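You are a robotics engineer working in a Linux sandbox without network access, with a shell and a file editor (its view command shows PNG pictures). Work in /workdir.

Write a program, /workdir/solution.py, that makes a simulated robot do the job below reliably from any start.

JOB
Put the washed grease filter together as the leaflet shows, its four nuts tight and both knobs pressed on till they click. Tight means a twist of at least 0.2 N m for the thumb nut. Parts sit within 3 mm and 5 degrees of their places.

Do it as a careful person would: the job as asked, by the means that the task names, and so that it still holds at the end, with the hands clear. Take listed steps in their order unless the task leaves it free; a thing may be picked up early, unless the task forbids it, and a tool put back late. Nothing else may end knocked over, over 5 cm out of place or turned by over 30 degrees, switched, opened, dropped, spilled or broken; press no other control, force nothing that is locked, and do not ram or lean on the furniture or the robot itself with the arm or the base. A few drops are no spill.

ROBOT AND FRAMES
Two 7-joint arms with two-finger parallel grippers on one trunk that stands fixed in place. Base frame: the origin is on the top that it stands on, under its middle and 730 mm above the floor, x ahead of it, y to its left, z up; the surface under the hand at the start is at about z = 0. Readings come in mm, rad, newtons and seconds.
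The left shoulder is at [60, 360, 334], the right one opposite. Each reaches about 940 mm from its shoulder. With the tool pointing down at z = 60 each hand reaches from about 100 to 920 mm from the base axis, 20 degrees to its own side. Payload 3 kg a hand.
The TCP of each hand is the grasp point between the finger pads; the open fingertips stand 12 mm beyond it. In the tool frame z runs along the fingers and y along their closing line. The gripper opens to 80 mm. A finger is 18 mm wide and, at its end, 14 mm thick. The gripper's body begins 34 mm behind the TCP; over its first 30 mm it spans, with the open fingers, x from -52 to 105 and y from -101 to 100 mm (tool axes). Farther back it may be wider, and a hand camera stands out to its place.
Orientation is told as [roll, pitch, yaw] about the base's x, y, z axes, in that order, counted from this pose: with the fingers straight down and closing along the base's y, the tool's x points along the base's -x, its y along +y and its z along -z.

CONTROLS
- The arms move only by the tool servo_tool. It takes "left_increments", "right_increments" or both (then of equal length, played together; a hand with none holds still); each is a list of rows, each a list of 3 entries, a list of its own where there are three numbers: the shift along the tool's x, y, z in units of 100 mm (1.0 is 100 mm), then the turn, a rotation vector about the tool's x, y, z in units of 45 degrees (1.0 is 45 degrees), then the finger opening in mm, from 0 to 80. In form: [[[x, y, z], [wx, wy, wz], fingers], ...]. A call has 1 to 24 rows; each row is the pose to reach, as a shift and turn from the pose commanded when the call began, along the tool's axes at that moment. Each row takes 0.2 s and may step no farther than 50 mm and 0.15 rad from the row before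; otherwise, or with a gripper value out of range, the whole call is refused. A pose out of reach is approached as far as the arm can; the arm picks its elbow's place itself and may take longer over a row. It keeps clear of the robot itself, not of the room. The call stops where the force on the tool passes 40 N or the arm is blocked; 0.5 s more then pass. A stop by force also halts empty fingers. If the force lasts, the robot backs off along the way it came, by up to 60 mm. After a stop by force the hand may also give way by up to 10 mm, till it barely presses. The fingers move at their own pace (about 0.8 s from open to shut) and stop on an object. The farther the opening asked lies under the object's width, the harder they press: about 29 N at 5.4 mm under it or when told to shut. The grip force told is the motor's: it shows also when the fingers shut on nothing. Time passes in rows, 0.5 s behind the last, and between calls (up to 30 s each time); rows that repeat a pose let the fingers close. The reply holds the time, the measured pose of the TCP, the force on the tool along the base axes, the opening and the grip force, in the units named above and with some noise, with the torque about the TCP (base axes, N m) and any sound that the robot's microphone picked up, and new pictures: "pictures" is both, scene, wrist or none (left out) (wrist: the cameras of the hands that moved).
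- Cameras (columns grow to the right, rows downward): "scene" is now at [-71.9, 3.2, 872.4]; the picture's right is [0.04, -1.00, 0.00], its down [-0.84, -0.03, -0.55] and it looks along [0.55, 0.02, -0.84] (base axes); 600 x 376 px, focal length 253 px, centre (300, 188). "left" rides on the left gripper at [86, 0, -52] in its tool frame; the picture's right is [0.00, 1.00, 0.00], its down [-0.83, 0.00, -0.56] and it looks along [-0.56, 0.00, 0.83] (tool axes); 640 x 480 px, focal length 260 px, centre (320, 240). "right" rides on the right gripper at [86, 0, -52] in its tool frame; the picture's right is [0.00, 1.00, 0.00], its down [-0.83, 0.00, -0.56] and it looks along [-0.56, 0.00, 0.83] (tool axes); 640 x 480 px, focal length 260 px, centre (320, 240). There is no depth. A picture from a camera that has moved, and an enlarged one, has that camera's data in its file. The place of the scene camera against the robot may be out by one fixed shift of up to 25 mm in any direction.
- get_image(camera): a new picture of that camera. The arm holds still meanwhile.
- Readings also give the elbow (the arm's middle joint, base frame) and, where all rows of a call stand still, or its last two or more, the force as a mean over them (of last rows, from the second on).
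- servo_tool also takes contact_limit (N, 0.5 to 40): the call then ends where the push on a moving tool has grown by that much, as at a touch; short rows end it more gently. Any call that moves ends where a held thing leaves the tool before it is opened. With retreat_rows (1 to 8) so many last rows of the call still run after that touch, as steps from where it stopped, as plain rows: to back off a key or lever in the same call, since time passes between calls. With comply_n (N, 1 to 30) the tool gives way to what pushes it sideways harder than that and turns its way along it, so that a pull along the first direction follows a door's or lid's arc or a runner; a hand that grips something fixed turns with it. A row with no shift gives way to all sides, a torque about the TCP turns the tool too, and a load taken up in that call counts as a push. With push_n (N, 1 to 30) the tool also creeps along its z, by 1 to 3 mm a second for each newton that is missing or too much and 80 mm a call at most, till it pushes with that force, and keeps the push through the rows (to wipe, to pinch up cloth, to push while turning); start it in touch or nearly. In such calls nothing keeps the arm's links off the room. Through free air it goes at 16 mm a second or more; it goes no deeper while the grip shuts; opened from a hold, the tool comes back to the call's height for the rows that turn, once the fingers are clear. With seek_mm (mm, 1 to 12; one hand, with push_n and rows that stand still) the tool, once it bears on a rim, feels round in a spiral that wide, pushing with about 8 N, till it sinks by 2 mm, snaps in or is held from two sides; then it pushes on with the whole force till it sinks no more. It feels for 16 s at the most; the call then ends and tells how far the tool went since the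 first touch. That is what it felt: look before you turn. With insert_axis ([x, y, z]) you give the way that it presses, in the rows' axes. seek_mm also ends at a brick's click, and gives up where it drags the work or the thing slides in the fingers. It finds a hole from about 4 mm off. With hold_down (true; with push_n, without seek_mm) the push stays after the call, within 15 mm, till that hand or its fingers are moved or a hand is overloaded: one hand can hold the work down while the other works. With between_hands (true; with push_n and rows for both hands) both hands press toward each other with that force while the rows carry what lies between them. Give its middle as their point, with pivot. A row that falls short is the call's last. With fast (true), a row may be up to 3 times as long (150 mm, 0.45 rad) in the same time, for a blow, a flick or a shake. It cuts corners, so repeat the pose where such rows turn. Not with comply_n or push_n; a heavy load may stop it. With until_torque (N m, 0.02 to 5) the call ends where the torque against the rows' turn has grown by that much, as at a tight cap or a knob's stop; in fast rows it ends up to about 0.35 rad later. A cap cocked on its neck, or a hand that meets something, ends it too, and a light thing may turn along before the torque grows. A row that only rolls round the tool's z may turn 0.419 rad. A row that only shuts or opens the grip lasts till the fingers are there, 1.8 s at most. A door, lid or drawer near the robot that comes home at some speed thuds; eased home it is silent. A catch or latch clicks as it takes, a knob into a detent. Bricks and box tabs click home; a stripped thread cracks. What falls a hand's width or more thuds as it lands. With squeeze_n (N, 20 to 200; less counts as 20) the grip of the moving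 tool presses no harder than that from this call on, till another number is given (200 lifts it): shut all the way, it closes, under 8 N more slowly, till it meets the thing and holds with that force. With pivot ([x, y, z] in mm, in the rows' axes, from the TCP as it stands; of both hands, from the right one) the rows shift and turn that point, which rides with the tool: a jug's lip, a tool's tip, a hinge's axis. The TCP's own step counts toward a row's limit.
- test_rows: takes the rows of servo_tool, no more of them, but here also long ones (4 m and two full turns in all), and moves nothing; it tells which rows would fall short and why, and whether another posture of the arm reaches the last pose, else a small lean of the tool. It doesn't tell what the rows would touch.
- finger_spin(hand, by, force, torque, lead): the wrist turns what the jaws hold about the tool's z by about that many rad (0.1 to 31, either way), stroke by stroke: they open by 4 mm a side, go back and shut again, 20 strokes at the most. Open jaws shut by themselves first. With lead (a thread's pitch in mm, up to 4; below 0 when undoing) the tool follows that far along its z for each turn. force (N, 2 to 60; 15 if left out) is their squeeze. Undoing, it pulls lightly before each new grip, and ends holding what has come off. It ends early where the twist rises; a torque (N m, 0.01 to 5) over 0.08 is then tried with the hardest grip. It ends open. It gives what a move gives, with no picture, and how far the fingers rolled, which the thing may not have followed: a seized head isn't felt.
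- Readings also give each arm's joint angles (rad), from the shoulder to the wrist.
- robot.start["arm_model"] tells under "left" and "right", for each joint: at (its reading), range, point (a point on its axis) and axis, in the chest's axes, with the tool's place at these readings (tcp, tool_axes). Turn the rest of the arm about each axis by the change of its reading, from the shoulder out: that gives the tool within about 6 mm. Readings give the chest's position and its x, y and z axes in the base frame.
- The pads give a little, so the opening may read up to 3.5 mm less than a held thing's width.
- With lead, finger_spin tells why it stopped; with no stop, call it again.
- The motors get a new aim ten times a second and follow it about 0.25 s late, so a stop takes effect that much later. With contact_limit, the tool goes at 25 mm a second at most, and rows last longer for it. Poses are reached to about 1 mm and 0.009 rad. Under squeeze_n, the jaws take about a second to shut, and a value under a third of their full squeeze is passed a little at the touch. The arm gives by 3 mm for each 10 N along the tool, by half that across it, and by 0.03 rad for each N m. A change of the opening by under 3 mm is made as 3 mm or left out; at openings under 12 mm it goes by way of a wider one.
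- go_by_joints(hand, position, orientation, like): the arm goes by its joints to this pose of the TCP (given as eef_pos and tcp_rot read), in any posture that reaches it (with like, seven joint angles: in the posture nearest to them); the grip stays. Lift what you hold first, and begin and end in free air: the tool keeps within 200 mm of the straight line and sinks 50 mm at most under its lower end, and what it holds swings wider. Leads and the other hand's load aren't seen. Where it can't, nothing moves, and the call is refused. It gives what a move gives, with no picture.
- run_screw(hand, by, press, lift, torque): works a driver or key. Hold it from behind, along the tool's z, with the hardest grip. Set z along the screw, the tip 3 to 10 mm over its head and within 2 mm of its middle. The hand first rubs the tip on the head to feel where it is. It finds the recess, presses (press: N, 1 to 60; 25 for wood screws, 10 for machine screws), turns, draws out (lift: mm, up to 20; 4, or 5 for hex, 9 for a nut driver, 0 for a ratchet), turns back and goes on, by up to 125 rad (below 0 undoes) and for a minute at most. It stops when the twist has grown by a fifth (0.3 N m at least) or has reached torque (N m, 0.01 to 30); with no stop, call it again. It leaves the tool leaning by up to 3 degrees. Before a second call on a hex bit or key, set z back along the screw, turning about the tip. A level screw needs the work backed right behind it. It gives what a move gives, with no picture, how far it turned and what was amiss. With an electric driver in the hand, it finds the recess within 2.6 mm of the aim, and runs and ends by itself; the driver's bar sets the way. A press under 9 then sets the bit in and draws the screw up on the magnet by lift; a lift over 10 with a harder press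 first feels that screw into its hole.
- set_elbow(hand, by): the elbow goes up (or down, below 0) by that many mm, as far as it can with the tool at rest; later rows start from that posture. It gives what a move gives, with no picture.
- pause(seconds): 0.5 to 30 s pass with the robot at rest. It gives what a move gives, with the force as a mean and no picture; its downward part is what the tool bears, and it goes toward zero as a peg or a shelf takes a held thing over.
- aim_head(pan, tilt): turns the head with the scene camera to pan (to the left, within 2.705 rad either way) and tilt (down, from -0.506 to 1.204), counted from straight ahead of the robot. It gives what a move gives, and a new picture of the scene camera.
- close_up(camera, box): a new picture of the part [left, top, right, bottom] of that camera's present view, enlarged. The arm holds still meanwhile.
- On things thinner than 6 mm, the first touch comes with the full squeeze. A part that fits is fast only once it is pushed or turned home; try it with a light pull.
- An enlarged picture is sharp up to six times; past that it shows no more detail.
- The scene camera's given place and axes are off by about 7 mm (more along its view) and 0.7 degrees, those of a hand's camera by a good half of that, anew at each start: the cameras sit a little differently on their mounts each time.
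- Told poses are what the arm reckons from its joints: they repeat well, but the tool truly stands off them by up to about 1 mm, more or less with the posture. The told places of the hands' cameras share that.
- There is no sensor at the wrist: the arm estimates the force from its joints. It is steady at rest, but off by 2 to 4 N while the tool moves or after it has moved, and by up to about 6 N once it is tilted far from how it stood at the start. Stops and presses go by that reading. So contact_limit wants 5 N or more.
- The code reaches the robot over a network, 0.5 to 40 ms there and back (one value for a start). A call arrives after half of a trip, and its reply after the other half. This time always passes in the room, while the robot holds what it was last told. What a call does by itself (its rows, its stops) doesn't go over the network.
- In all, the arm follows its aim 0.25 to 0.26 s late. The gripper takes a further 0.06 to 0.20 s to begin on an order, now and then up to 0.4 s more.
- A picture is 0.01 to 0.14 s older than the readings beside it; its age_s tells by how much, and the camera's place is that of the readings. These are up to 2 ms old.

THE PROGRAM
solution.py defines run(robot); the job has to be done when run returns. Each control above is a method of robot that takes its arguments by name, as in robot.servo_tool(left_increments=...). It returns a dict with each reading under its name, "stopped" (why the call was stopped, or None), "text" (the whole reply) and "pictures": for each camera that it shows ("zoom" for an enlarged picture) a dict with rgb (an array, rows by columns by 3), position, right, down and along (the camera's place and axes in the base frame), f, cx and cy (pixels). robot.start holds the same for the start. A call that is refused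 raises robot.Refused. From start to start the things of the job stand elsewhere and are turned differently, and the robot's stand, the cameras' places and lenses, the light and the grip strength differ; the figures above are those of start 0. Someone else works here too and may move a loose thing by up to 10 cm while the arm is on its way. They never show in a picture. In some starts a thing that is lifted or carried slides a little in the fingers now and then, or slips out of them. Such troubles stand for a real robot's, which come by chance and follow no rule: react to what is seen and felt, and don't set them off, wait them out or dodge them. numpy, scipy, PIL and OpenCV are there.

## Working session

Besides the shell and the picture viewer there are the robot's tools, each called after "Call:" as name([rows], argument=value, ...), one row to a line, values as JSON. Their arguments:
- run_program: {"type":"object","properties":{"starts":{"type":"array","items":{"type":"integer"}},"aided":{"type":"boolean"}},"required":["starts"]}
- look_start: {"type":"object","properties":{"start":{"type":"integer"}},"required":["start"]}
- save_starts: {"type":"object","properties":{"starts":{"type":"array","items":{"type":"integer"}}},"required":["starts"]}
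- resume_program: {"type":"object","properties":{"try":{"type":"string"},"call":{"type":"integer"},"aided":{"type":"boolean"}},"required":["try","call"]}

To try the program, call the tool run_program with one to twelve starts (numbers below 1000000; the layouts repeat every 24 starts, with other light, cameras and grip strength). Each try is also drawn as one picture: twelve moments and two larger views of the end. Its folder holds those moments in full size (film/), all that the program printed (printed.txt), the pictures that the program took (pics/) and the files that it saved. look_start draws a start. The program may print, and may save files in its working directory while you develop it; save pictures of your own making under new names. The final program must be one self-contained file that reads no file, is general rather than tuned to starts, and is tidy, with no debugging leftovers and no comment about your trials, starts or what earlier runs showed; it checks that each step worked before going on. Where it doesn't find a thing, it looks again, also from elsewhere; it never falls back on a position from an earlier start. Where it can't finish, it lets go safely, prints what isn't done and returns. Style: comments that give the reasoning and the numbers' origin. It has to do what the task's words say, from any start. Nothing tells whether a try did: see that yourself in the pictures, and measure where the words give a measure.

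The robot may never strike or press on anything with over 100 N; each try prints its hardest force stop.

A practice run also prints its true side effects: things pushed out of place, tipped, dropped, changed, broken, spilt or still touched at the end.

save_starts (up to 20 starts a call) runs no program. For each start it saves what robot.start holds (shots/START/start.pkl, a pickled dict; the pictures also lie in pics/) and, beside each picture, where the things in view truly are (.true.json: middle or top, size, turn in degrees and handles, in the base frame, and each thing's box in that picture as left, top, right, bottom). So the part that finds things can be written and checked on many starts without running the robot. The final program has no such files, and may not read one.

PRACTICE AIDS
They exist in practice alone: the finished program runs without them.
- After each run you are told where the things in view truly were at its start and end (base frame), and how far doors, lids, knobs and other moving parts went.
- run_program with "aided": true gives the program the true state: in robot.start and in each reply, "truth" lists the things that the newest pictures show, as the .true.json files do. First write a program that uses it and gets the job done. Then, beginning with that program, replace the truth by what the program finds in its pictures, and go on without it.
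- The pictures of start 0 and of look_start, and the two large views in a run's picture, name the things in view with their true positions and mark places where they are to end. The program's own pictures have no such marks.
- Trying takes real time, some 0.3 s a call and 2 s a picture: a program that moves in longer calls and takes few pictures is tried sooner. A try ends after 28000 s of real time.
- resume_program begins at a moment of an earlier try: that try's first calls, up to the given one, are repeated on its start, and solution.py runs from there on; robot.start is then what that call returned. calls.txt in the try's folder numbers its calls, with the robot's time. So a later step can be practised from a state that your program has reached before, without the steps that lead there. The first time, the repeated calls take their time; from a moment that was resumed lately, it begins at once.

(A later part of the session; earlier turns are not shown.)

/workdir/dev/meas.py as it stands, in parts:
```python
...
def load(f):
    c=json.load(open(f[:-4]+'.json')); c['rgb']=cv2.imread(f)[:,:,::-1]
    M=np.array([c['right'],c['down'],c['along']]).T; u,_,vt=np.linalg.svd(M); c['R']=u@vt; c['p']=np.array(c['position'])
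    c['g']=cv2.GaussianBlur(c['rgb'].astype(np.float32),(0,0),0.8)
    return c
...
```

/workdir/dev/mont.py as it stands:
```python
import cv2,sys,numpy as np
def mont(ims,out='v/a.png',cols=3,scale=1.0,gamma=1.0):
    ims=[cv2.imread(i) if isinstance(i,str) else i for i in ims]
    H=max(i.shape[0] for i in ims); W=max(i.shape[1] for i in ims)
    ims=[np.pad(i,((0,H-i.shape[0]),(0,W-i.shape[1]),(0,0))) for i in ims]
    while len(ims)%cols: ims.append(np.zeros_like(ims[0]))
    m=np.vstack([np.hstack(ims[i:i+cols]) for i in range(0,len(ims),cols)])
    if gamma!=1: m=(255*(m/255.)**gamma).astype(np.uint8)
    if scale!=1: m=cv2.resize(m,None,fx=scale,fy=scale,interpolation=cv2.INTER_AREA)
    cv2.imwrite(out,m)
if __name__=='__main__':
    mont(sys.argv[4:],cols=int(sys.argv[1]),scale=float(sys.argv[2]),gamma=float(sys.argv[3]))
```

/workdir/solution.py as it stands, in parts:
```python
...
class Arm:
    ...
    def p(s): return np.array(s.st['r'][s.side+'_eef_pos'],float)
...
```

View /workdir/v/a.png

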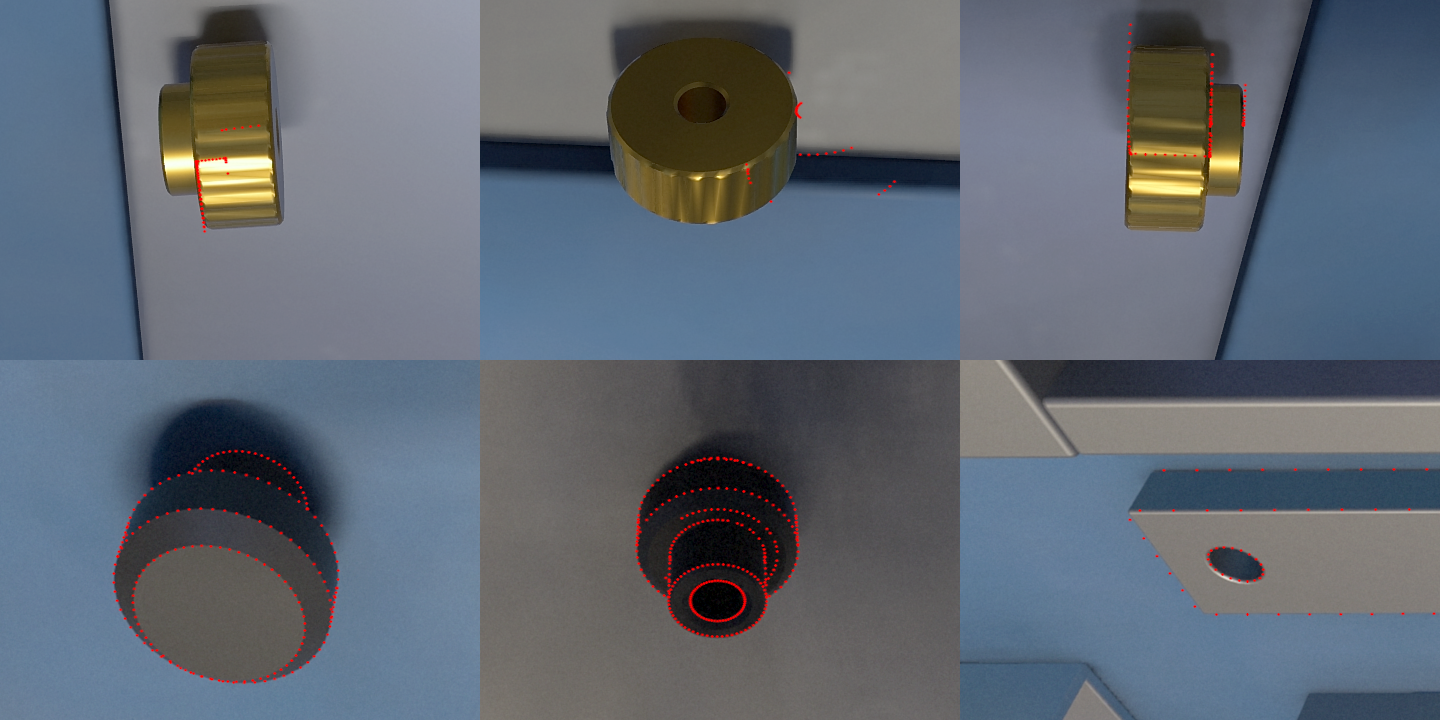

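```bash
cd /workdir
mkdir -p src; cat > src/10_head.py <<'E'
"""Put the grease filter together as its leaflet shows.

The leaflet's order: five short baffles, open side up, between the teeth of the lower ledges;
four long baffles, open side down, over the teeth of the upper ledges; two clamp bars over the
studs; four thumb nuts, collar down; two knobs on the bars' pins.

Every part is found by fitting its edges to pictures of the hand cameras. The fits leave about
1 mm of play, so a held part and the frame are measured together, by the same camera, just
before the part goes in: what is wrong with that camera's place then drops out.

Units are mm, rad and N. A pose is a 4 x 4 matrix, in the base frame unless said otherwise.
"""
import cv2
import numpy as np
from scipy.optimize import least_squares
from scipy.spatial.transform import Rotation

X, Y, Z = np.eye(3)


# ---------------------------------------------------------------------------------- poses

def pose(axes=np.eye(3), place=(0, 0, 0)):
    matrix = np.eye(4)
    matrix[:3, :3] = axes
    matrix[:3, 3] = place
    return matrix


def shift(x=0.0, y=0.0, z=0.0):
    return pose(place=(x, y, z))


def turn(vector):
    return pose(Rotation.from_rotvec(vector).as_matrix())


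def turn_of(matrix):
    return Rotation.from_matrix(matrix[:3, :3]).as_rotvec()


def inverse(matrix):
    return pose(matrix[:3, :3].T, -matrix[:3, 3] @ matrix[:3, :3])


def apply(matrix, points):
    return np.asarray(points, float) @ matrix[:3, :3].T + matrix[:3, 3]


def length(vector):
    return float(np.linalg.norm(vector))


def unit(vector):
    return vector / np.maximum(np.linalg.norm(vector, axis=-1, keepdims=True), 1e-9)


def angle_between(a, b):
    return float(np.arccos(np.clip(unit(a) @ unit(b), -1, 1)))


def swing(a, b):
    """The smallest turn that takes direction a to direction b."""
    axis = np.cross(a, b)
    return turn((unit(axis) if length(axis) > 1e-9 else X) * angle_between(a, b))


def heading(vector):
    return float(np.arctan2(vector[1], vector[0]))


def wrap(angle):
    return (angle + np.pi) % (2 * np.pi) - np.pi


def turned_about(matrix, point, change):
    """The pose after a turn, given in the base's axes, about a point."""
    return shift(*point) @ change @ shift(*-np.asarray(point)) @ matrix


E
cat > src/20_shapes.py <<'E'
# --------------------------------------------------------------------------------- shapes

class Shape:
    """A thing in its own axes: boxes and upright cylinders that fill it, and its sharp edges."""

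    def __init__(self, name, step, middle=(0, 0, 0)):
        self.name, self.step, self.middle = name, step, np.array(middle, float)
        self.boxes, self.cylinders, self.barrels = np.zeros((0, 2, 3)), [], []
        self.points, self.tangents = np.zeros((0, 3)), np.zeros((0, 3))

    def add_box(self, corner, opposite):
        self.boxes = np.r_[self.boxes, [np.sort([corner, opposite], axis=0)]]

    def add_cylinder(self, x, y, radius, low, high, outlined=True):
        self.cylinders.append((x, y, radius, low, high))
        if outlined:
            self.barrels.append(self.cylinders[-1])

    def line(self, start, end, step=None):
        start, end = np.array(start, float), np.array(end, float)
        count = max(1, round(length(end - start) / (step or self.step)))
        along = (np.arange(count)[:, None] + 0.5) / count
        return start + along * (end - start), np.tile(unit(end - start), (count, 1))

    def add_edge(self, points, tangents):
        self.points, self.tangents = np.r_[self.points, points], np.r_[self.tangents, tangents]

    def add_line(self, start, end, step=None):
        self.add_edge(*self.line(start, end, step))

    def add_ring(self, x, y, radius, z):
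        angles = np.linspace(0, 2 * np.pi, max(12, round(5 * radius)), endpoint=False)
        cos, sin = np.cos(angles), np.sin(angles)
        self.add_edge(np.c_[x + radius * cos, y + radius * sin, z + 0 * cos],
                      np.c_[-sin, cos, 0 * cos])

    def add_prism(self, section, half_length):
        """The edges of a section in (y, z) that is drawn out along x. The ends are sampled
        more closely, since they alone tell where the prism is along its length."""
        for first, second in zip(section, section[1:] + section[:1]):
            self.add_line((-half_length, *first), (half_length, *first))
            for x in (-half_length, half_length):
                self.add_line((x, *first), (x, *second), 2.0)

    def edges_seen_from(self, eye):
        """Points and tangents of the edges and of the cylinders' outlines that an eye sees."""
        parts = [(self.points, self.tangents)]
        for x, y, radius, low, high in self.barrels:
            away = eye[:2] - (x, y)
            spread = np.arccos(min(1.0, radius / max(length(away), 1e-6)))
            for angle in heading(away) + np.array([-spread, spread]):
                foot = (x + radius * np.cos(angle), y + radius * np.sin(angle))
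                parts.append(self.line((*foot, low), (*foot, high), 1.5))
        points, tangents = (np.vstack(column) for column in zip(*parts))
        seen = ~self.hides(points, eye)
        return points[seen], tangents[seen]

    def hides(self, points, eye, margin=-0.25):
        """Which sight lines pass through the body. It is shrunk a little by default, so that
        it doesn't hide the edges on its own face."""
        rays = eye - points
        rays[np.abs(rays) < 1e-6] = 1e-6
        first = (self.boxes[:, None, 0] - margin - points) / rays
        second = (self.boxes[:, None, 1] + margin - points) / rays
        enter = np.maximum(np.minimum(first, second).max(axis=2), 0)
        hidden = (enter < np.minimum(np.maximum(first, second).min(axis=2), 1)).any(axis=0)
        square = (rays[:, :2] ** 2).sum(axis=1)
        for x, y, radius, low, high in self.cylinders:
            off = points[:, :2] - (x, y)
            nearest = -(off * rays[:, :2]).sum(axis=1) / square
            chord = nearest ** 2 - ((off ** 2).sum(axis=1) - (radius + margin) ** 2) / square
            chord = np.sqrt(np.maximum(chord, 0))
            caps = (np.array([[low - margin], [high + margin]]) - points[:, 2]) / rays[:, 2]
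            enter = np.maximum(np.maximum(nearest - chord, caps.min(axis=0)), 0)
            hidden |= enter < np.minimum(nearest + chord, caps.max(axis=0))
        return hidden

    def distance(self, points):
        """How far the nearest of these points is from the body; below 0 inside it."""
        beyond = [np.maximum(low - points, points - high) for low, high in self.boxes]
        for x, y, radius, low, high in self.cylinders:
            beyond.append(np.c_[np.hypot(*(points[:, :2] - (x, y)).T) - radius,
                                np.maximum(low - points[:, 2], points[:, 2] - high)])
        return min(float((np.linalg.norm(np.maximum(out, 0), axis=1)
                          + np.minimum(out.max(axis=1), 0)).min()) for out in beyond)


# All sizes below are those of the parts themselves, measured in close-ups. A part's own z
# points up as it sits in the finished filter, and starts at its underside.
MAT_TOP = 8.0                     # the mat lies on the robot's own table, which is z = 0
PITCH = 56.0                      # from one baffle to the next
LOWER_LEDGE, UPPER_LEDGE, RIM = 8.0, 16.0, 32.0
STUD_X, STUD_Y, STUD_TOP = 142.0, 74.0, 58.0
BAFFLE_WIDTH, BAFFLE_HEIGHT, SHEET = 36.0, 16.0, 2.0
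BAR_WIDTH, BAR_THICKNESS, PIN_TOP = 24.0, 9.0, 19.0
BAR_TOP = RIM + BAR_THICKNESS


def make_frame():
    frame = Shape("frame", 7.0, (0, 0, RIM))
    for side in (-1, 1):
        frame.add_box((132 * side, -95, 0), (152 * side, 95, RIM))
        frame.add_line((132 * side, -86, RIM), (132 * side, 86, RIM), 4.0)
        frame.add_line((152 * side, -95, RIM), (152 * side, 95, RIM), 4.0)
        frame.add_line((-152, 95 * side, RIM), (152, 95 * side, RIM))
        for inner, top in ((52, LOWER_LEDGE), (71, UPPER_LEDGE), (86, RIM)):
            frame.add_box((-152, inner * side, 0), (152, 95 * side, top))
            frame.add_line((-132, inner * side, top), (132, inner * side, top))
        for x in PITCH * np.array([-1.5, -0.5, 0.5, 1.5]):
            for half, inner, outer, foot in ((7.0, 54, 71, LOWER_LEDGE),
                                             (12.6, 71.5, 86, UPPER_LEDGE)):
                top = foot + 8
                frame.add_box((x - half, inner * side, foot), (x + half, outer * side, top))
                for flank in (x - half, x + half):
                    frame.add_line((flank, inner * side, top), (flank, outer * side, top), 4.0)
        for x in (-STUD_X, STUD_X):
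            frame.add_cylinder(x, STUD_Y * side, 2.9, RIM, STUD_TOP - 1)
            frame.add_ring(x, STUD_Y * side, 2.0, STUD_TOP)
    return frame


def make_baffle(name, size, open_up):
    baffle = Shape(name, 5.0, (0, 0, BAFFLE_HEIGHT / 2))
    baffle.size = np.array([size, BAFFLE_WIDTH, BAFFLE_HEIGHT])
    outer, inner = BAFFLE_WIDTH / 2, BAFFLE_WIDTH / 2 - SHEET
    back, floor, lip = ((0, SHEET, BAFFLE_HEIGHT) if open_up
                        else (BAFFLE_HEIGHT, BAFFLE_HEIGHT - SHEET, 0))
    baffle.add_prism([(-outer, back), (outer, back), (outer, lip), (inner, lip), (inner, floor),
                      (-inner, floor), (-inner, lip), (-outer, lip)], size / 2)
    baffle.add_box((-size / 2, -outer, back), (size / 2, outer, floor))
    for side in (-1, 1):
        baffle.add_box((-size / 2, inner * side, back), (size / 2, outer * side, lip))
    return baffle


def make_bar():
    bar = Shape("clamp bar", 6.0, (0, 0, BAR_THICKNESS / 2))
    bar.size = np.array([304, BAR_WIDTH, BAR_THICKNESS])
    half = BAR_WIDTH / 2
    bar.add_prism([(-half, 0), (half, 0), (half, BAR_THICKNESS), (-half, BAR_THICKNESS)], 152)
    bar.add_box((-152, -half, 0), (152, half, BAR_THICKNESS))
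    bar.add_cylinder(0, 0, 4, BAR_THICKNESS, PIN_TOP - 1)
    bar.add_ring(0, 0, 3, PIN_TOP)
    bar.add_ring(0, 0, 4, BAR_THICKNESS)
    for x in (-STUD_X, STUD_X):
        bar.add_ring(x, 0, 4, BAR_THICKNESS)
        bar.add_ring(x, 0, 4, 0)
    return bar


def make_nut():
    nut = Shape("thumb nut", 1.5, (0, 0, 10.5))
    nut.size = np.array([25.0, 25.0, 16.0])
    nut.add_cylinder(0, 0, 7.5, 0, 5.6)
    nut.add_cylinder(0, 0, 12.4, 5, 16)
    for radius, z in ((3.5, 0), (7.4, 0.2), (7.5, 5), (12.3, 5.2), (12.3, 15.8), (3.5, 16)):
        nut.add_ring(0, 0, radius, z)
    return nut


def make_knob():
    knob = Shape("knob", 1.5, (0, 0, 16.5))
    knob.size = np.array([27.0, 27.0, 24.0])
    knob.add_cylinder(0, 0, 8, 0, 11)
    knob.add_cylinder(0, 0, 13.5, 12.5, 20.6)
    knob.add_cylinder(0, 0, 10.6, 10.5, 24, outlined=False)
    for radius, z in ((4.3, 0), (8, 0), (13.5, 12.5), (13.5, 20.6), (10.6, 24)):
        knob.add_ring(0, 0, radius, z)
    return knob


def make_leaflet():
    """An A3 sheet: y along its foot, z up its face, and its stand behind it at x < 0."""
    leaflet = Shape("leaflet", 8.0, (0, 0, 0))
    leaflet.add_box((-60, -210, 0), (0, 210, 297))
    for y in (-210, 210):
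        leaflet.add_line((0, y, 0), (0, y, 297))
    for z in (0, 297):
        leaflet.add_line((0, -210, z), (0, 210, z))
    for y in (-101, 0, 101):                    # the printed lines between its panels
        leaflet.add_line((0, y, 8), (0, y, 265))
    return leaflet


FRAME, BAR, NUT, KNOB, LEAFLET = make_frame(), make_bar(), make_nut(), make_knob(), make_leaflet()
SHORT = make_baffle("short baffle", 140.0, open_up=True)
LONG = make_baffle("long baffle", 170.0, open_up=False)
ROUND = (NUT, KNOB)
LEAFLET_LEAN = shift(z=4) @ turn(-np.radians(30) * Y)


def make_hand(opening, whole=True):
    """The gripper in the tool's axes: fingers that thicken toward their roots and, if whole,
    the body, camera and wrist; else only the part of the body that its own camera sees."""
    hand = Shape("hand", 12.0)
    for side in (-1, 1):
        for half, inner, outer, tip, root in ((9, 0, 14, 12, -6), (10, 0, 19, -6, -14),
                                              (11, 2, 27, -14, -34)):
            hand.add_box((-half, side * (opening / 2 + inner), root),
                         (half, side * (opening / 2 + outer), tip))
    if whole:
        hand.add_box((-52, -101, -64), (105, 101, -34))
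        hand.add_box((-58, -105, -110), (110, 105, -64))
        hand.add_box((-60, -60, -290), (60, 60, -110))
    else:
        hand.add_box((-32, -101, -100), (32, 101, -34))
    hand.points = np.array([(x, y, z) for box in hand.boxes
                            for x in box[:, 0] for y in box[:, 1] for z in box[:, 2]])
    return hand


E
cat > src/30_vision.py <<'E'
# ------------------------------------------------------------------- pictures and edge fits

class View:
    """A picture with its camera's pose, and the things that may be in the way in it."""

    def __init__(self, picture, mount=np.eye(4), screens=()):
        axes = np.array([picture["right"], picture["down"], picture["along"]], float).T
        self.told = pose(Rotation.from_matrix(axes).as_matrix(), picture["position"])
        self.mount, self.screens = mount, list(screens)
        self.focal = picture["f"]
        self.centre = np.array([picture["cx"], picture["cy"]]) - 0.5     # to pixel middles
        self.rgb = np.asarray(picture["rgb"], np.float32)
        self.levels = {}

    @property
    def camera(self):
        return self.told @ self.mount

    @property
    def eye(self):
        return self.camera[:3, 3]

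    def project(self, points):
        local = apply(inverse(self.camera), points)
        depth = np.maximum(local[..., 2], 1e-3)
        return local[..., :2] / depth[..., None] * self.focal + self.centre, depth

    def sees(self, points, others=()):
        pixels, _ = self.project(points)
        seen = ((pixels > 3) & (pixels < np.array(self.rgb.shape[1::-1]) - 4)).all(axis=1)
        for shape, place in self.screens + list(others):
            back = inverse(place)
            seen[seen] = ~shape.hides(apply(back, points[seen]), apply(back, self.eye), 0.5)
        return seen

    def slide(self, point, height):
        """Where the sight line through a point is at another height."""
        return self.eye + (point - self.eye) * (height - self.eye[2]) / (point[2] - self.eye[2])

    def smoothed(self, blur):
        """The picture blurred by so many pixels, and the step that its grain alone makes.
        The square root lets edges in the dark count like those in the light."""
        if blur not in self.levels:
            image = cv2.GaussianBlur(np.sqrt(self.rgb + 6), (0, 0), blur)
            steps = image[::4, 2 * blur:] - image[::4, :-2 * blur]
            self.levels[blur] = image, float(np.median(np.linalg.norm(steps, axis=2)))
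        return self.levels[blur]


def sample(image, pixels):
    pixels = pixels.astype(np.float32)
    return cv2.remap(image, pixels[..., 0], pixels[..., 1], cv2.INTER_LINEAR,
                     borderMode=cv2.BORDER_REPLICATE)


def match_edges(shape, place, view, reach, others=()):
    """Search the picture across each visible edge point of a shape, about reach mm each way.
    Gives the points, the directions of search, how far off the picture's edge lies in them,
    and how clear it is (0 to 1)."""
    eye = view.eye
    points, tangents = shape.edges_seen_from(apply(inverse(place), eye))
    points, tangents = apply(place, points), tangents @ place[:3, :3].T
    normals = np.cross(unit(points - eye), tangents)
    keep = view.sees(points, others) & (np.linalg.norm(normals, axis=1) > 0.2)   # not end-on
    points, normals = points[keep], unit(normals[keep])
    if not len(points):
        return points, normals, np.zeros(0), np.zeros(0)
    pixels, depth = view.project(points)
    across = normals @ view.camera[:3, :2]
    mm_per_pixel = depth * np.linalg.norm(across, axis=1) / view.focal
    across = unit(across)
    width = np.maximum(reach / mm_per_pixel, 1.0)
    blur = int(2 ** np.clip(np.round(np.log2(np.median(width) / 3)), 0, 3))
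    image, grain = view.smoothed(blur)
    count = int(min(np.ceil(3 * np.median(width) / blur), 24)) + 3
    offsets = np.arange(-count, count + 1) * blur / 2
    track = pixels[:, None] + across[:, None] * offsets[:, None]
    aside = across[:, None, ::-1] * (-blur, blur)
    left, right = sample(image, track - aside), sample(image, track + aside)
    middle = (left + right) / 2
    step = ((middle[:, 4:] - middle[:, :-4]) ** 2).sum(axis=2)
    skew = ((left - right)[:, 2:-2] ** 2).sum(axis=2)
    clear = np.maximum(step - skew, 0) / (step + skew + (3 * grain + 0.05) ** 2)
    step = np.sqrt(step)
    before, peak, after = step[:, :-2], step[:, 1:-1], step[:, 2:]
    found = offsets[3:-3] + blur / 4 * (before - after) / np.minimum(before - 2 * peak + after,
                                                                     -1e-6)
    clear = np.where((peak >= before) & (peak > after), clear[:, 1:-1], 0)
    merit = clear * peak ** 0.3 * np.exp(-(found / width[:, None]) ** 2)
    best = np.arange(len(points)), merit.argmax(axis=1)
    off = np.where(clear[best] > 0, found[best], 0)
    return points, normals, off * mm_per_pixel, clear[best] * np.exp(-(off / width) ** 2)


class Fit:
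    """A shape's pose, adjusted till its edges lie on those in some views.

    slack is how far the first guess may be off: along and about the axes (x, y, z) of `axes`.
    support is the share of the visible edge points that the pictures bear out; score also
    counts how many there are, which makes different attitudes of one part comparable."""

    def __init__(self, shape, guess, views, reaches, slack=(10, 10, 10, 0.3, 0.3, 0.3),
                 others=(), axes=np.eye(3)):
        self.shape, self.place = shape, guess
        into = np.kron(np.eye(2), axes)
        prior = into @ np.diag(1 / np.square(slack)) @ into.T
        for reach in reaches:
            middle = self.middle
            points, normals, off, weight = self.matches(views, reach, others)
            rows = np.c_[normals, np.cross(points - middle, normals)]
            moved = np.r_[middle - apply(guess, shape.middle),
                          turn_of(self.place @ inverse(guess))]
            step, trust = np.zeros(6), weight
            for _ in range(4):
                # Neighbouring points share their errors, so each counts as only `reach` exact.
                weighted = rows.T * trust / reach ** 2
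                step = np.linalg.solve(weighted @ rows + prior, weighted @ off - prior @ moved)
                trust = weight / (1 + (2.5 * (off - rows @ step) / reach) ** 2)
            self.place = shift(*step[:3]) @ turned_about(self.place, middle, turn(step[3:]))
        self.points, _, _, self.borne = self.matches(views, reaches[-1], others)
        self.support = float(self.borne.mean()) if len(self.borne) > 20 else 0.0
        self.score = float((self.borne - 0.3).sum())

    @property
    def middle(self):
        return apply(self.place, self.shape.middle)

    def matches(self, views, reach, others):
        found = [match_edges(self.shape, self.place, view, reach, others) for view in views]
        return [np.concatenate(column) for column in zip(*found)]


def best_fit(shape, guesses, views, coarse, fine, keep=3, **options):
    """Fit every guess roughly, and the best few finely."""
    rough = sorted((Fit(shape, guess, views, coarse, **options) for guess in guesses),
                   key=lambda fit: -fit.score)
    return max((Fit(shape, fit.place, views, fine, **options) for fit in rough[:keep]),
               key=lambda fit: fit.score)


E
cat > src/40_find.py <<'E'
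# ------------------------------------------------------------- finding things from overhead

class Plan:
    """A view redrawn as seen from straight above, true to scale at one height."""
    CELL = 1.25                    # mm; about what an overhead picture resolves

    def __init__(self, view, height):
        self.view, self.height = view, height
        # As far as the arms reach ahead, and as wide as the picture is sharp.
        self.origin = np.array([130.0, view.eye[1] - 440])
        self.size = (round(720 / self.CELL), round(880 / self.CELL))
        cells = np.stack(np.meshgrid(*map(np.arange, self.size), indexing="ij"), axis=-1)
        pixels, _ = view.project(self.point(cells))
        self.rgb = sample(cv2.GaussianBlur(view.rgb, (0, 0), 0.7), pixels)
        self.inside = ((pixels > 3) & (pixels < np.array(view.rgb.shape[1::-1]) - 4)).all(axis=2)

    def point(self, cell):
        ground = self.origin + np.asarray(cell) * self.CELL
        return np.concatenate([ground, np.full_like(ground[..., :1], self.height)], axis=-1)

    def edge_field(self):
        """Two layers from which cos(2a) * first + sin(2a) * second is near 1 on any clear
        edge that faces direction a, whatever its contrast, and near -1 on one across it."""
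        image = cv2.GaussianBlur(np.sqrt(self.rgb + 6), (0, 0), 0.6)
        dx, dy = np.gradient(image, axis=(0, 1))
        xx, yy, xy = (cv2.GaussianBlur((a * b).sum(axis=2), (0, 0), 0.7)
                      for a, b in ((dx, dx), (dy, dy), (dx, dy)))
        floor = 12 * np.median((xx + yy)[self.inside]) + 0.004
        return np.dstack([xx - yy, 2 * xy]) * (self.inside / (xx + yy + floor))[..., None]


def peaks(image, span, least):
    """Rows and columns of the local maxima over a least value."""
    highest = cv2.dilate(image, np.ones((span, span), np.uint8))
    return np.argwhere((image >= highest) & (image > least))


def find_oblongs(view, size, top, end_heights, least=0.25):
    """Poses of the rectangles of this size (length, width) whose long edges lie at height top
    and whose ends lie at one of end_heights, the clearest first."""
    plan = Plan(view, top)
    fields = {height: Plan(view, height).edge_field().astype(np.float32)
              for height in {top, *end_heights}}
    long, wide = (round(side / plan.CELL / 2) for side in size)
    canvas = int(np.hypot(*plan.size))
    found = []
    for yaw in np.arange(0, np.pi, 2.4 * plan.CELL / size[0] * 2):     # ends move by 2 cells
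        cos, sin = np.cos(yaw), np.sin(yaw)
        # Canvas (column, row) to plan (column, row); the canvas's rows count along the length.
        warp = np.array([[cos, sin, 0], [-sin, cos, 0]])
        warp[:, 2] = np.array(plan.size[::-1]) / 2 - warp[:, :2] @ (canvas / 2, canvas / 2)
        facing = {height: cv2.warpAffine(field @ np.float32([np.cos(2 * yaw), np.sin(2 * yaw)]),
                                         warp, (canvas, canvas),
                                         flags=cv2.INTER_LINEAR | cv2.WARP_INVERSE_MAP)
                  for height, field in fields.items()}
        sides = cv2.dilate(cv2.blur(-facing[top], (1, 2 * long)), np.ones((1, 3), np.uint8))
        sides = np.minimum(np.roll(sides, wide, axis=1), np.roll(sides, -wide, axis=1))
        score = np.zeros_like(sides)
        for height in end_heights:
            ends = cv2.dilate(cv2.blur(facing[height], (2 * wide, 1)), np.ones((3, 1), np.uint8))
            ends = np.minimum(np.roll(ends, long, axis=0), np.roll(ends, -long, axis=0))
            score = np.maximum(score, np.maximum(sides, 0) * (np.maximum(ends, 0) + 0.15))
        score = np.sqrt(score / 1.15)
        for row, column in peaks(score, 9, least):
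            cell = (warp @ (column, row, 1))[::-1]
            found.append((score[row, column], plan.point(cell), yaw))
    kept = []
    for _, point, yaw in sorted(found, key=lambda entry: -entry[0]):
        if all(length(point - other) > 10 or abs(wrap(2 * (yaw - turned))) > 0.4
               for other, turned in kept):
            kept.append((point, yaw))
    return [shift(*point) @ turn(yaw * Z) for point, yaw in kept]


def find_blobs(view, shape, height):
    """Places of spots the size of a nut or knob, the clearest first. Brass is yellower than
    the blue mat and the grey table; the black knobs return less blue than either."""
    plan = Plan(view, height)
    red, green, blue = np.moveaxis(np.log(plan.rgb + 12), 2, 0)
    layer = (red + green) / 2 - blue if shape is NUT else -blue
    layer = cv2.GaussianBlur(layer, (0, 0), 4 / plan.CELL)
    radius = 21 / plan.CELL
    around = np.array([np.roll(layer, (round(radius * np.cos(a)), round(radius * np.sin(a))),
                               axis=(0, 1)) for a in np.arange(12) * np.pi / 6])
    # The median lets a part stand out that has the dark floor, or a shadow, on one side.
    contrast = (layer - np.median(around, axis=0)) * plan.inside
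    contrast = cv2.GaussianBlur(contrast, (0, 0), 3 / plan.CELL)
    cells = sorted(peaks(contrast, 15, 0.15), key=lambda cell: -contrast[tuple(cell)])
    return [plan.point(cell) for cell in cells]


def attitudes(shape, middle, directions=8):
    """The ways in which a nut or knob can rest, with its head's middle at a place: upright,
    on its head, on its rim, or leaning on rim and foot."""
    ways = [np.eye(4), turn(np.pi * X)]
    ways += [turn(yaw * Z) @ turn(tilt * X) for tilt in (np.pi / 2, 0.9)
             for yaw in np.arange(directions) * 2 * np.pi / directions]
    return [shift(*middle) @ way @ shift(*-shape.middle) for way in ways]


E
cat > dev/build.sh <<'E'
cd /workdir; cat src/*.py > solution.py; cp solution.py dev/sol.py
E
cat > dev/util.py <<'E'
import json,glob,cv2,numpy as np,time
from sol import *
from mont import mont
np.set_printoptions(precision=2,suppress=True,linewidth=160)
def pic(f):
    c=json.load(open(f[:-4]+'.json')); c['rgb']=cv2.imread(f)[:,:,::-1]; return c
def things(s):
    seen={}
    for f in glob.glob(f'/workdir/shots/{s}/pics/*.true.json'):
        for t in json.load(open(f))['things']: seen[(t['name'],tuple(t['centre']))]=t
    return [t for k,t in sorted(seen.items())]
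def mosaic(run,k):
    t=[pic(f'/workdir/runs/{run}/pics/{k+i:03d}_zoom.png') for i in range(4)]
    c=dict(t[0]); r=[x['rgb'].astype(np.float32) for x in t]
    def g(a,b): return np.median((a.mean(-1)+1)/(b.mean(-1)+1))
    r[1]*=g(r[0][:,-2:],r[1][:,:2]); r[2]*=g(r[0][-2:],r[2][:2]); r[3]*=g(r[1][-2:],r[3][:2])
    c['rgb']=np.vstack([np.hstack(r[:2]),np.hstack(r[2:])]); return View(c)
def draw(view,items,im=None):
    if im is None: im=np.clip(view.rgb[:,:,::-1],0,255).astype(np.uint8).copy()
    for sh,pl in items:
        P,N,off,w=match_edges(sh,pl,view,0.6)
        uv,_=view.project(P)
        for u,q in zip(uv,w): cv2.circle(im,tuple(np.round(u*16).astype(int).tolist()),14,(0,255,0) if q>.4 else (0,0,255),-1,cv2.LINE_AA,4)
    return im
E
cat > dev/t1.py <<'E'
from util import *
for s in range(12):
    th=things(s)
    for k,sh,nm in((3,SHORT,'short baffle'),(7,LONG,'long baffle'),(3,BAR,'clamp bar'),(3,FRAME,'filter frame'),(3,KNOB,'lifting knob'),(7,NUT,'thumb nut')):
        v=mosaic(f'008_start{s}',k); t=time.time()
        if sh in ROUND: c=[shift(*p) for p in find_blobs(v,sh,22)]
        elif sh is FRAME: c=find_oblongs(v,(304,190),40,[40])
        elif sh is BAR: c=find_oblongs(v,(304,24),17,[17])
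        else: c=find_oblongs(v,sh.size[:2],24,[10,24])
        ranks=[]
        for x in th:
            if x['name']==nm:
                d=[length(p[:2,3]-x['centre'][:2]) for p in c]; i=[j for j,q in enumerate(d) if q<16]
                ranks.append(i[0] if i else -1)
        print(s,nm,len(c),sorted(ranks),round(time.time()-t,1),end=' | ')
    print()
E
sh dev/build.sh; cd dev; python3 t1.py
```

```text
0 short baffle 98 [0, 1, 2, 3, 4] 1.7 | 0 long baffle 198 [0, 1, 2, 8] 2.1 | 0 clamp bar 86 [-1, 30] 2.4 | 0 filter frame 30 [10] 2.4 | 0 lifting knob 84 [12, 19] 0.1 | 0 thumb nut 87 [2, 3] 0.1 | 
1 short baffle 166 [0, 1, 2, 3, 6] 1.7 | 1 long baffle 236 [0, 1, 2, 3] 2.2 | 1 clamp bar 104 [31, 50] 2.3 | 1 filter frame 48 [8] 2.3 | 1 lifting knob 100 [13, 19] 0.1 | 1 thumb nut 86 [1, 2] 0.1 | 
2 short baffle 107 [0, 1, 2, 3, 4] 1.7 | 2 long baffle 214 [0, 1, 2, 3] 2.1 | 2 clamp bar 76 [33, 42] 2.3 | 2 filter frame 24 [9] 2.3 | 2 lifting knob 79 [12, 24] 0.1 | 2 thumb nut 58 [0, 1] 0.1 | 
3 short baffle 209 [0, 1, 2, 3, 7] 1.6 | 3 long baffle 117 [0, 1, 2, 3] 1.8 | 3 clamp bar 202 [0, 1] 2.6 | 3 filter frame 68 [0] 2.4 | 3 lifting knob 115 [9, 10] 0.1 | 3 thumb nut 82 [2, 3] 0.1 | 
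4 short baffle 157 [0, 1, 2, 3, 35] 1.7 | 4 long baffle 122 [0, 1, 2, 3] 2.0 | 4 clamp bar 132 [0, 1] 2.5 | 4 filter frame 47 [0] 2.5 | 4 lifting knob 132 [18, 19] 0.1 | 4 thumb nut 72 [0, 1] 0.1 | 
5 short baffle 147 [0, 1, 2, 3, 4] 1.7 | 5 long baffle 261 [0, 1, 2, 3] 2.2 | 5 clamp bar 112 [45, 50] 2.4 | 5 filter frame 38 [12] 2.4 | 5 lifting knob 78 [4, 5] 0.1 | 5 thumb nut 74 [0, 2] 0.1 | 
6 short baffle 124 [0, 1, 2, 3, 4] 1.7 | 6 long baffle 184 [0, 1, 2, 12] 2.1 | 6 clamp bar 103 [27, 36] 2.2 | 6 filter frame 32 [7] 2.1 | 6 lifting knob 69 [2, 5] 0.1 | 6 thumb nut 63 [0, 1] 0.1 | 
7 short baffle 184 [0, 1, 2, 3, 6] 1.9 | 7 long baffle 223 [0, 1, 17, 19] 2.1 | 7 clamp bar 159 [50, 53] 2.2 | 7 filter frame 59 [11] 2.3 | 7 lifting knob 93 [7, 20] 0.1 | 7 thumb nut 68 [0, 3] 0.1 | 
8 short baffle 176 [0, 1, 2, 3, 8] 1.8 | 8 long baffle 192 [0, 1, 2, 3] 2.2 | 8 clamp bar 145 [0, 1] 2.4 | 8 filter frame 73 [0] 2.1 | 8 lifting knob 92 [2, 12] 0.1 | 8 thumb nut 89 [2, 3] 0.1 | 
9 short baffle 90 [0, 1, 2, 3, 4] 1.7 | 9 long baffle 186 [0, 1, 2, 23] 2.1 | 9 clamp bar 78 [31, 41] 2.1 | 9 filter frame 19 [9] 1.9 | 9 lifting knob 88 [5, 7] 0.1 | 9 thumb nut 77 [0, 2] 0.1 | 
10 short baffle 115 [0, 1, 2, 3, 4] 1.4 | 10 long baffle 232 [0, 1, 2, 3] 1.9 | 10 clamp bar 82 [27, 39] 2.3 | 10 filter frame 33 [8] 2.0 | 10 lifting knob 82 [15, 17] 0.1 | 10 thumb nut 65 [2, 3] 0.1 | 
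11 short baffle 122 [0, 1, 2, 3, 4] 1.7 | 11 long baffle 145 [0, 1, 6, 15] 2.1 | 11 clamp bar 99 [26, 36] 2.3 | 11 filter frame 23 [4] 2.2 | 11 lifting knob 80 [6, 7] 0.1 | 11 thumb nut 53 [0, 2] 0.1 | 
```

```bash
cd /workdir; sed -i 's/view.eye\[1\] - 440/view.eye[1] - 550/; s/round(880 \/ self.CELL)/round(1100 \/ self.CELL)/' src/40_find.py; cat >> src/40_find.py <<'E'
def find_frame(view):
    """The frame's fit, or None."""
    guesses = [guess @ shift(z=-RIM)
               for guess in find_oblongs(view, (304, 190), MAT_TOP + RIM, [MAT_TOP + RIM])[:6]]
    if not guesses:
        return None
    fit = best_fit(FRAME, guesses, [view], (5, 4, 3, 2), (2, 1.5, 1, 1),
                   slack=(10, 10, 4, 0.02, 0.02, 0.1))
    return fit if fit.support > 0.4 else None


def find_leaflet(views):
    """The leaflet's fit, or None. It stands between the robot and the mat and faces away from
    the robot; its foot is sought as a line, then its place along that line."""
    plan = Plan(views[0], LEAFLET_LEAN[2, 3])
    field = plan.edge_field()
    along = np.linspace(-1, 1, 60)[:, None]
    feet = np.stack(np.meshgrid(np.arange(180, 420, 1.5), views[0].eye[1] + np.arange(-240, 241, 60),
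                                indexing="ij"), axis=-1).reshape(-1, 1, 2)
    lines = []
    for yaw in np.arange(-0.5, 0.5, 0.01):
        cells = (feet + 200 * along * (-np.sin(yaw), np.cos(yaw)) - plan.origin) / plan.CELL
        score = (sample(field, cells[..., ::-1]) @ (np.cos(2 * yaw), np.sin(2 * yaw))).mean(axis=1)
        lines += [(score[i], shift(*feet[i, 0]) @ turn(yaw * Z)) for i in np.argsort(-score)[:4]]
    kept = []
    for _, line in sorted(lines, key=lambda entry: -entry[0]):
        if len(kept) < 6 and all(np.abs(apply(inverse(other) @ line, [200 * Y, -200 * Y])[:, 0]).max()
                                 > 6 for other in kept):
            kept.append(line)
    guesses = [line @ shift(y=y) @ LEAFLET_LEAN for line in kept for y in range(-150, 151, 10)]
    fit = best_fit(LEAFLET, guesses, views, (6, 3), (4, 3, 2, 1.5), keep=6,
                   slack=(10, 10, 2, 0.01, 0.01, 0.05))
    return fit if fit.support > 0.2 else None


E
cat > dev/t2.py <<'E'
from util import *
import pickle
ims=[];out={}
for s in range(12):
    th=things(s); vs=[mosaic(f'008_start{s}',k) for k in(3,7)]
    t=time.time(); f=[find_frame(v) for v in vs]; t1=time.time()
    print(s,[x['centre'] for x in th if 'frame' in x['name']],[(x.middle,round(x.support,2)) if x else None for x in f],round(t1-t,1))
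    o=vs if abs(f[0].middle[1]+330)<abs(f[0].middle[1]-230) else vs[::-1]
    l=find_leaflet(o); print('   leaflet',l and (l.middle,round(heading(l.place[:3,0]),2),round(l.support,2)),round(time.time()-t1,1))
    ims.append(np.hstack([draw(v,[(LEAFLET,l.place)] if l else [])[:300,a:a+800] for v,a in zip(vs,(480,0))]))
    out[s]=([x and x.place for x in f],l and l.place)
pickle.dump(out,open('fl.pkl','wb'))
mont(ims,out='../v/a.png',cols=2,scale=.55)
E
sh dev/build.sh; cd dev; python3 t2.py
```

```text
0 [[452.0, 25.0, 37.0]] [(array([453.09,  26.45,  39.64]), 0.71), (array([451.98,  26.95,  33.27]), 0.73)] 7.1
   leaflet (array([337.63,  20.74,   3.69]), 0.01, 0.45) 1.7
1 [[437.0, 18.0, 37.0]] [(array([437.94,  15.75,  33.49]), 0.57), (array([437.88,  13.55,  38.6 ]), 0.74)] 7.4
   leaflet (array([284.08, -38.38,   4.54]), -0.07, 0.71) 1.7
2 [[440.0, 10.0, 37.0]] [(array([436.58,  10.22,  44.29]), 0.71), (array([440.22,  11.14,  39.29]), 0.77)] 7.4
   leaflet (array([295.12, -80.96,   4.22]), -0.05, 0.65) 1.6
3 [[499.0, -154.0, 37.0]] [(array([ 499.72, -152.94,   36.51]), 0.75), (array([ 496.18, -156.67,   36.21]), 0.68)] 6.7
   leaflet (array([304.5 , -89.34,   5.35]), -0.07, 0.69) 1.4
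4 [[490.0, -140.0, 37.0]] [(array([ 490.11, -141.22,   39.67]), 0.76), (array([ 491.02, -136.18,   38.58]), 0.68)] 5.4
   leaflet (array([ 328.01, -144.34,    1.63]), 0.09, 0.67) 1.3
5 [[445.0, 29.0, 37.0]] [(array([447.61,  25.68,  37.21]), 0.76), (array([447.16,  35.01,  34.97]), 0.78)] 6.1
   leaflet (array([296.85, -88.07,   1.98]), 0.0, 0.75) 1.5
6 [[449.0, 3.0, 37.0]] [(array([445.83,   4.34,  43.73]), 0.74), (array([456.18,  -2.56,  41.73]), 0.77)] 7.2
   leaflet (array([296.76,  53.55,   4.44]), -0.13, 0.62) 1.6
7 [[445.0, 22.0, 37.0]] [(array([445.03,  29.88,  41.32]), 0.72), (array([441.27,  24.95,  33.31]), 0.75)] 6.6
   leaflet (array([290.51, -69.86,   4.9 ]), -0.01, 0.78) 1.2
8 [[435.0, -87.0, 37.0]] [(array([436.14, -87.26,  37.78]), 0.73), (array([426.06, -90.57,  46.49]), 0.72)] 6.5
   leaflet (array([ 321.4 , -218.44,    3.78]), 0.01, 0.38) 1.3
9 [[449.0, 40.0, 37.0]] [(array([443.76,  43.  ,  40.41]), 0.68), (array([451.79,  41.74,  33.42]), 0.76)] 6.5
   leaflet (array([280.79,  53.79,   1.25]), -0.05, 0.67) 1.5
10 [[431.0, 13.0, 37.0]] [(array([428.73,  10.99,  44.22]), 0.71), (array([432.38,   8.78,  36.73]), 0.77)] 6.7
   leaflet (array([261.92, -47.81,   6.46]), -0.03, 0.71) 1.3
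11 [[446.0, 13.0, 37.0]] [(array([446.04,  13.25,  39.91]), 0.73), (array([445.76,   9.5 ,  43.17]), 0.76)] 6.6
   leaflet (array([278.92,  47.61,   5.55]), 0.06, 0.82) 1.4
```

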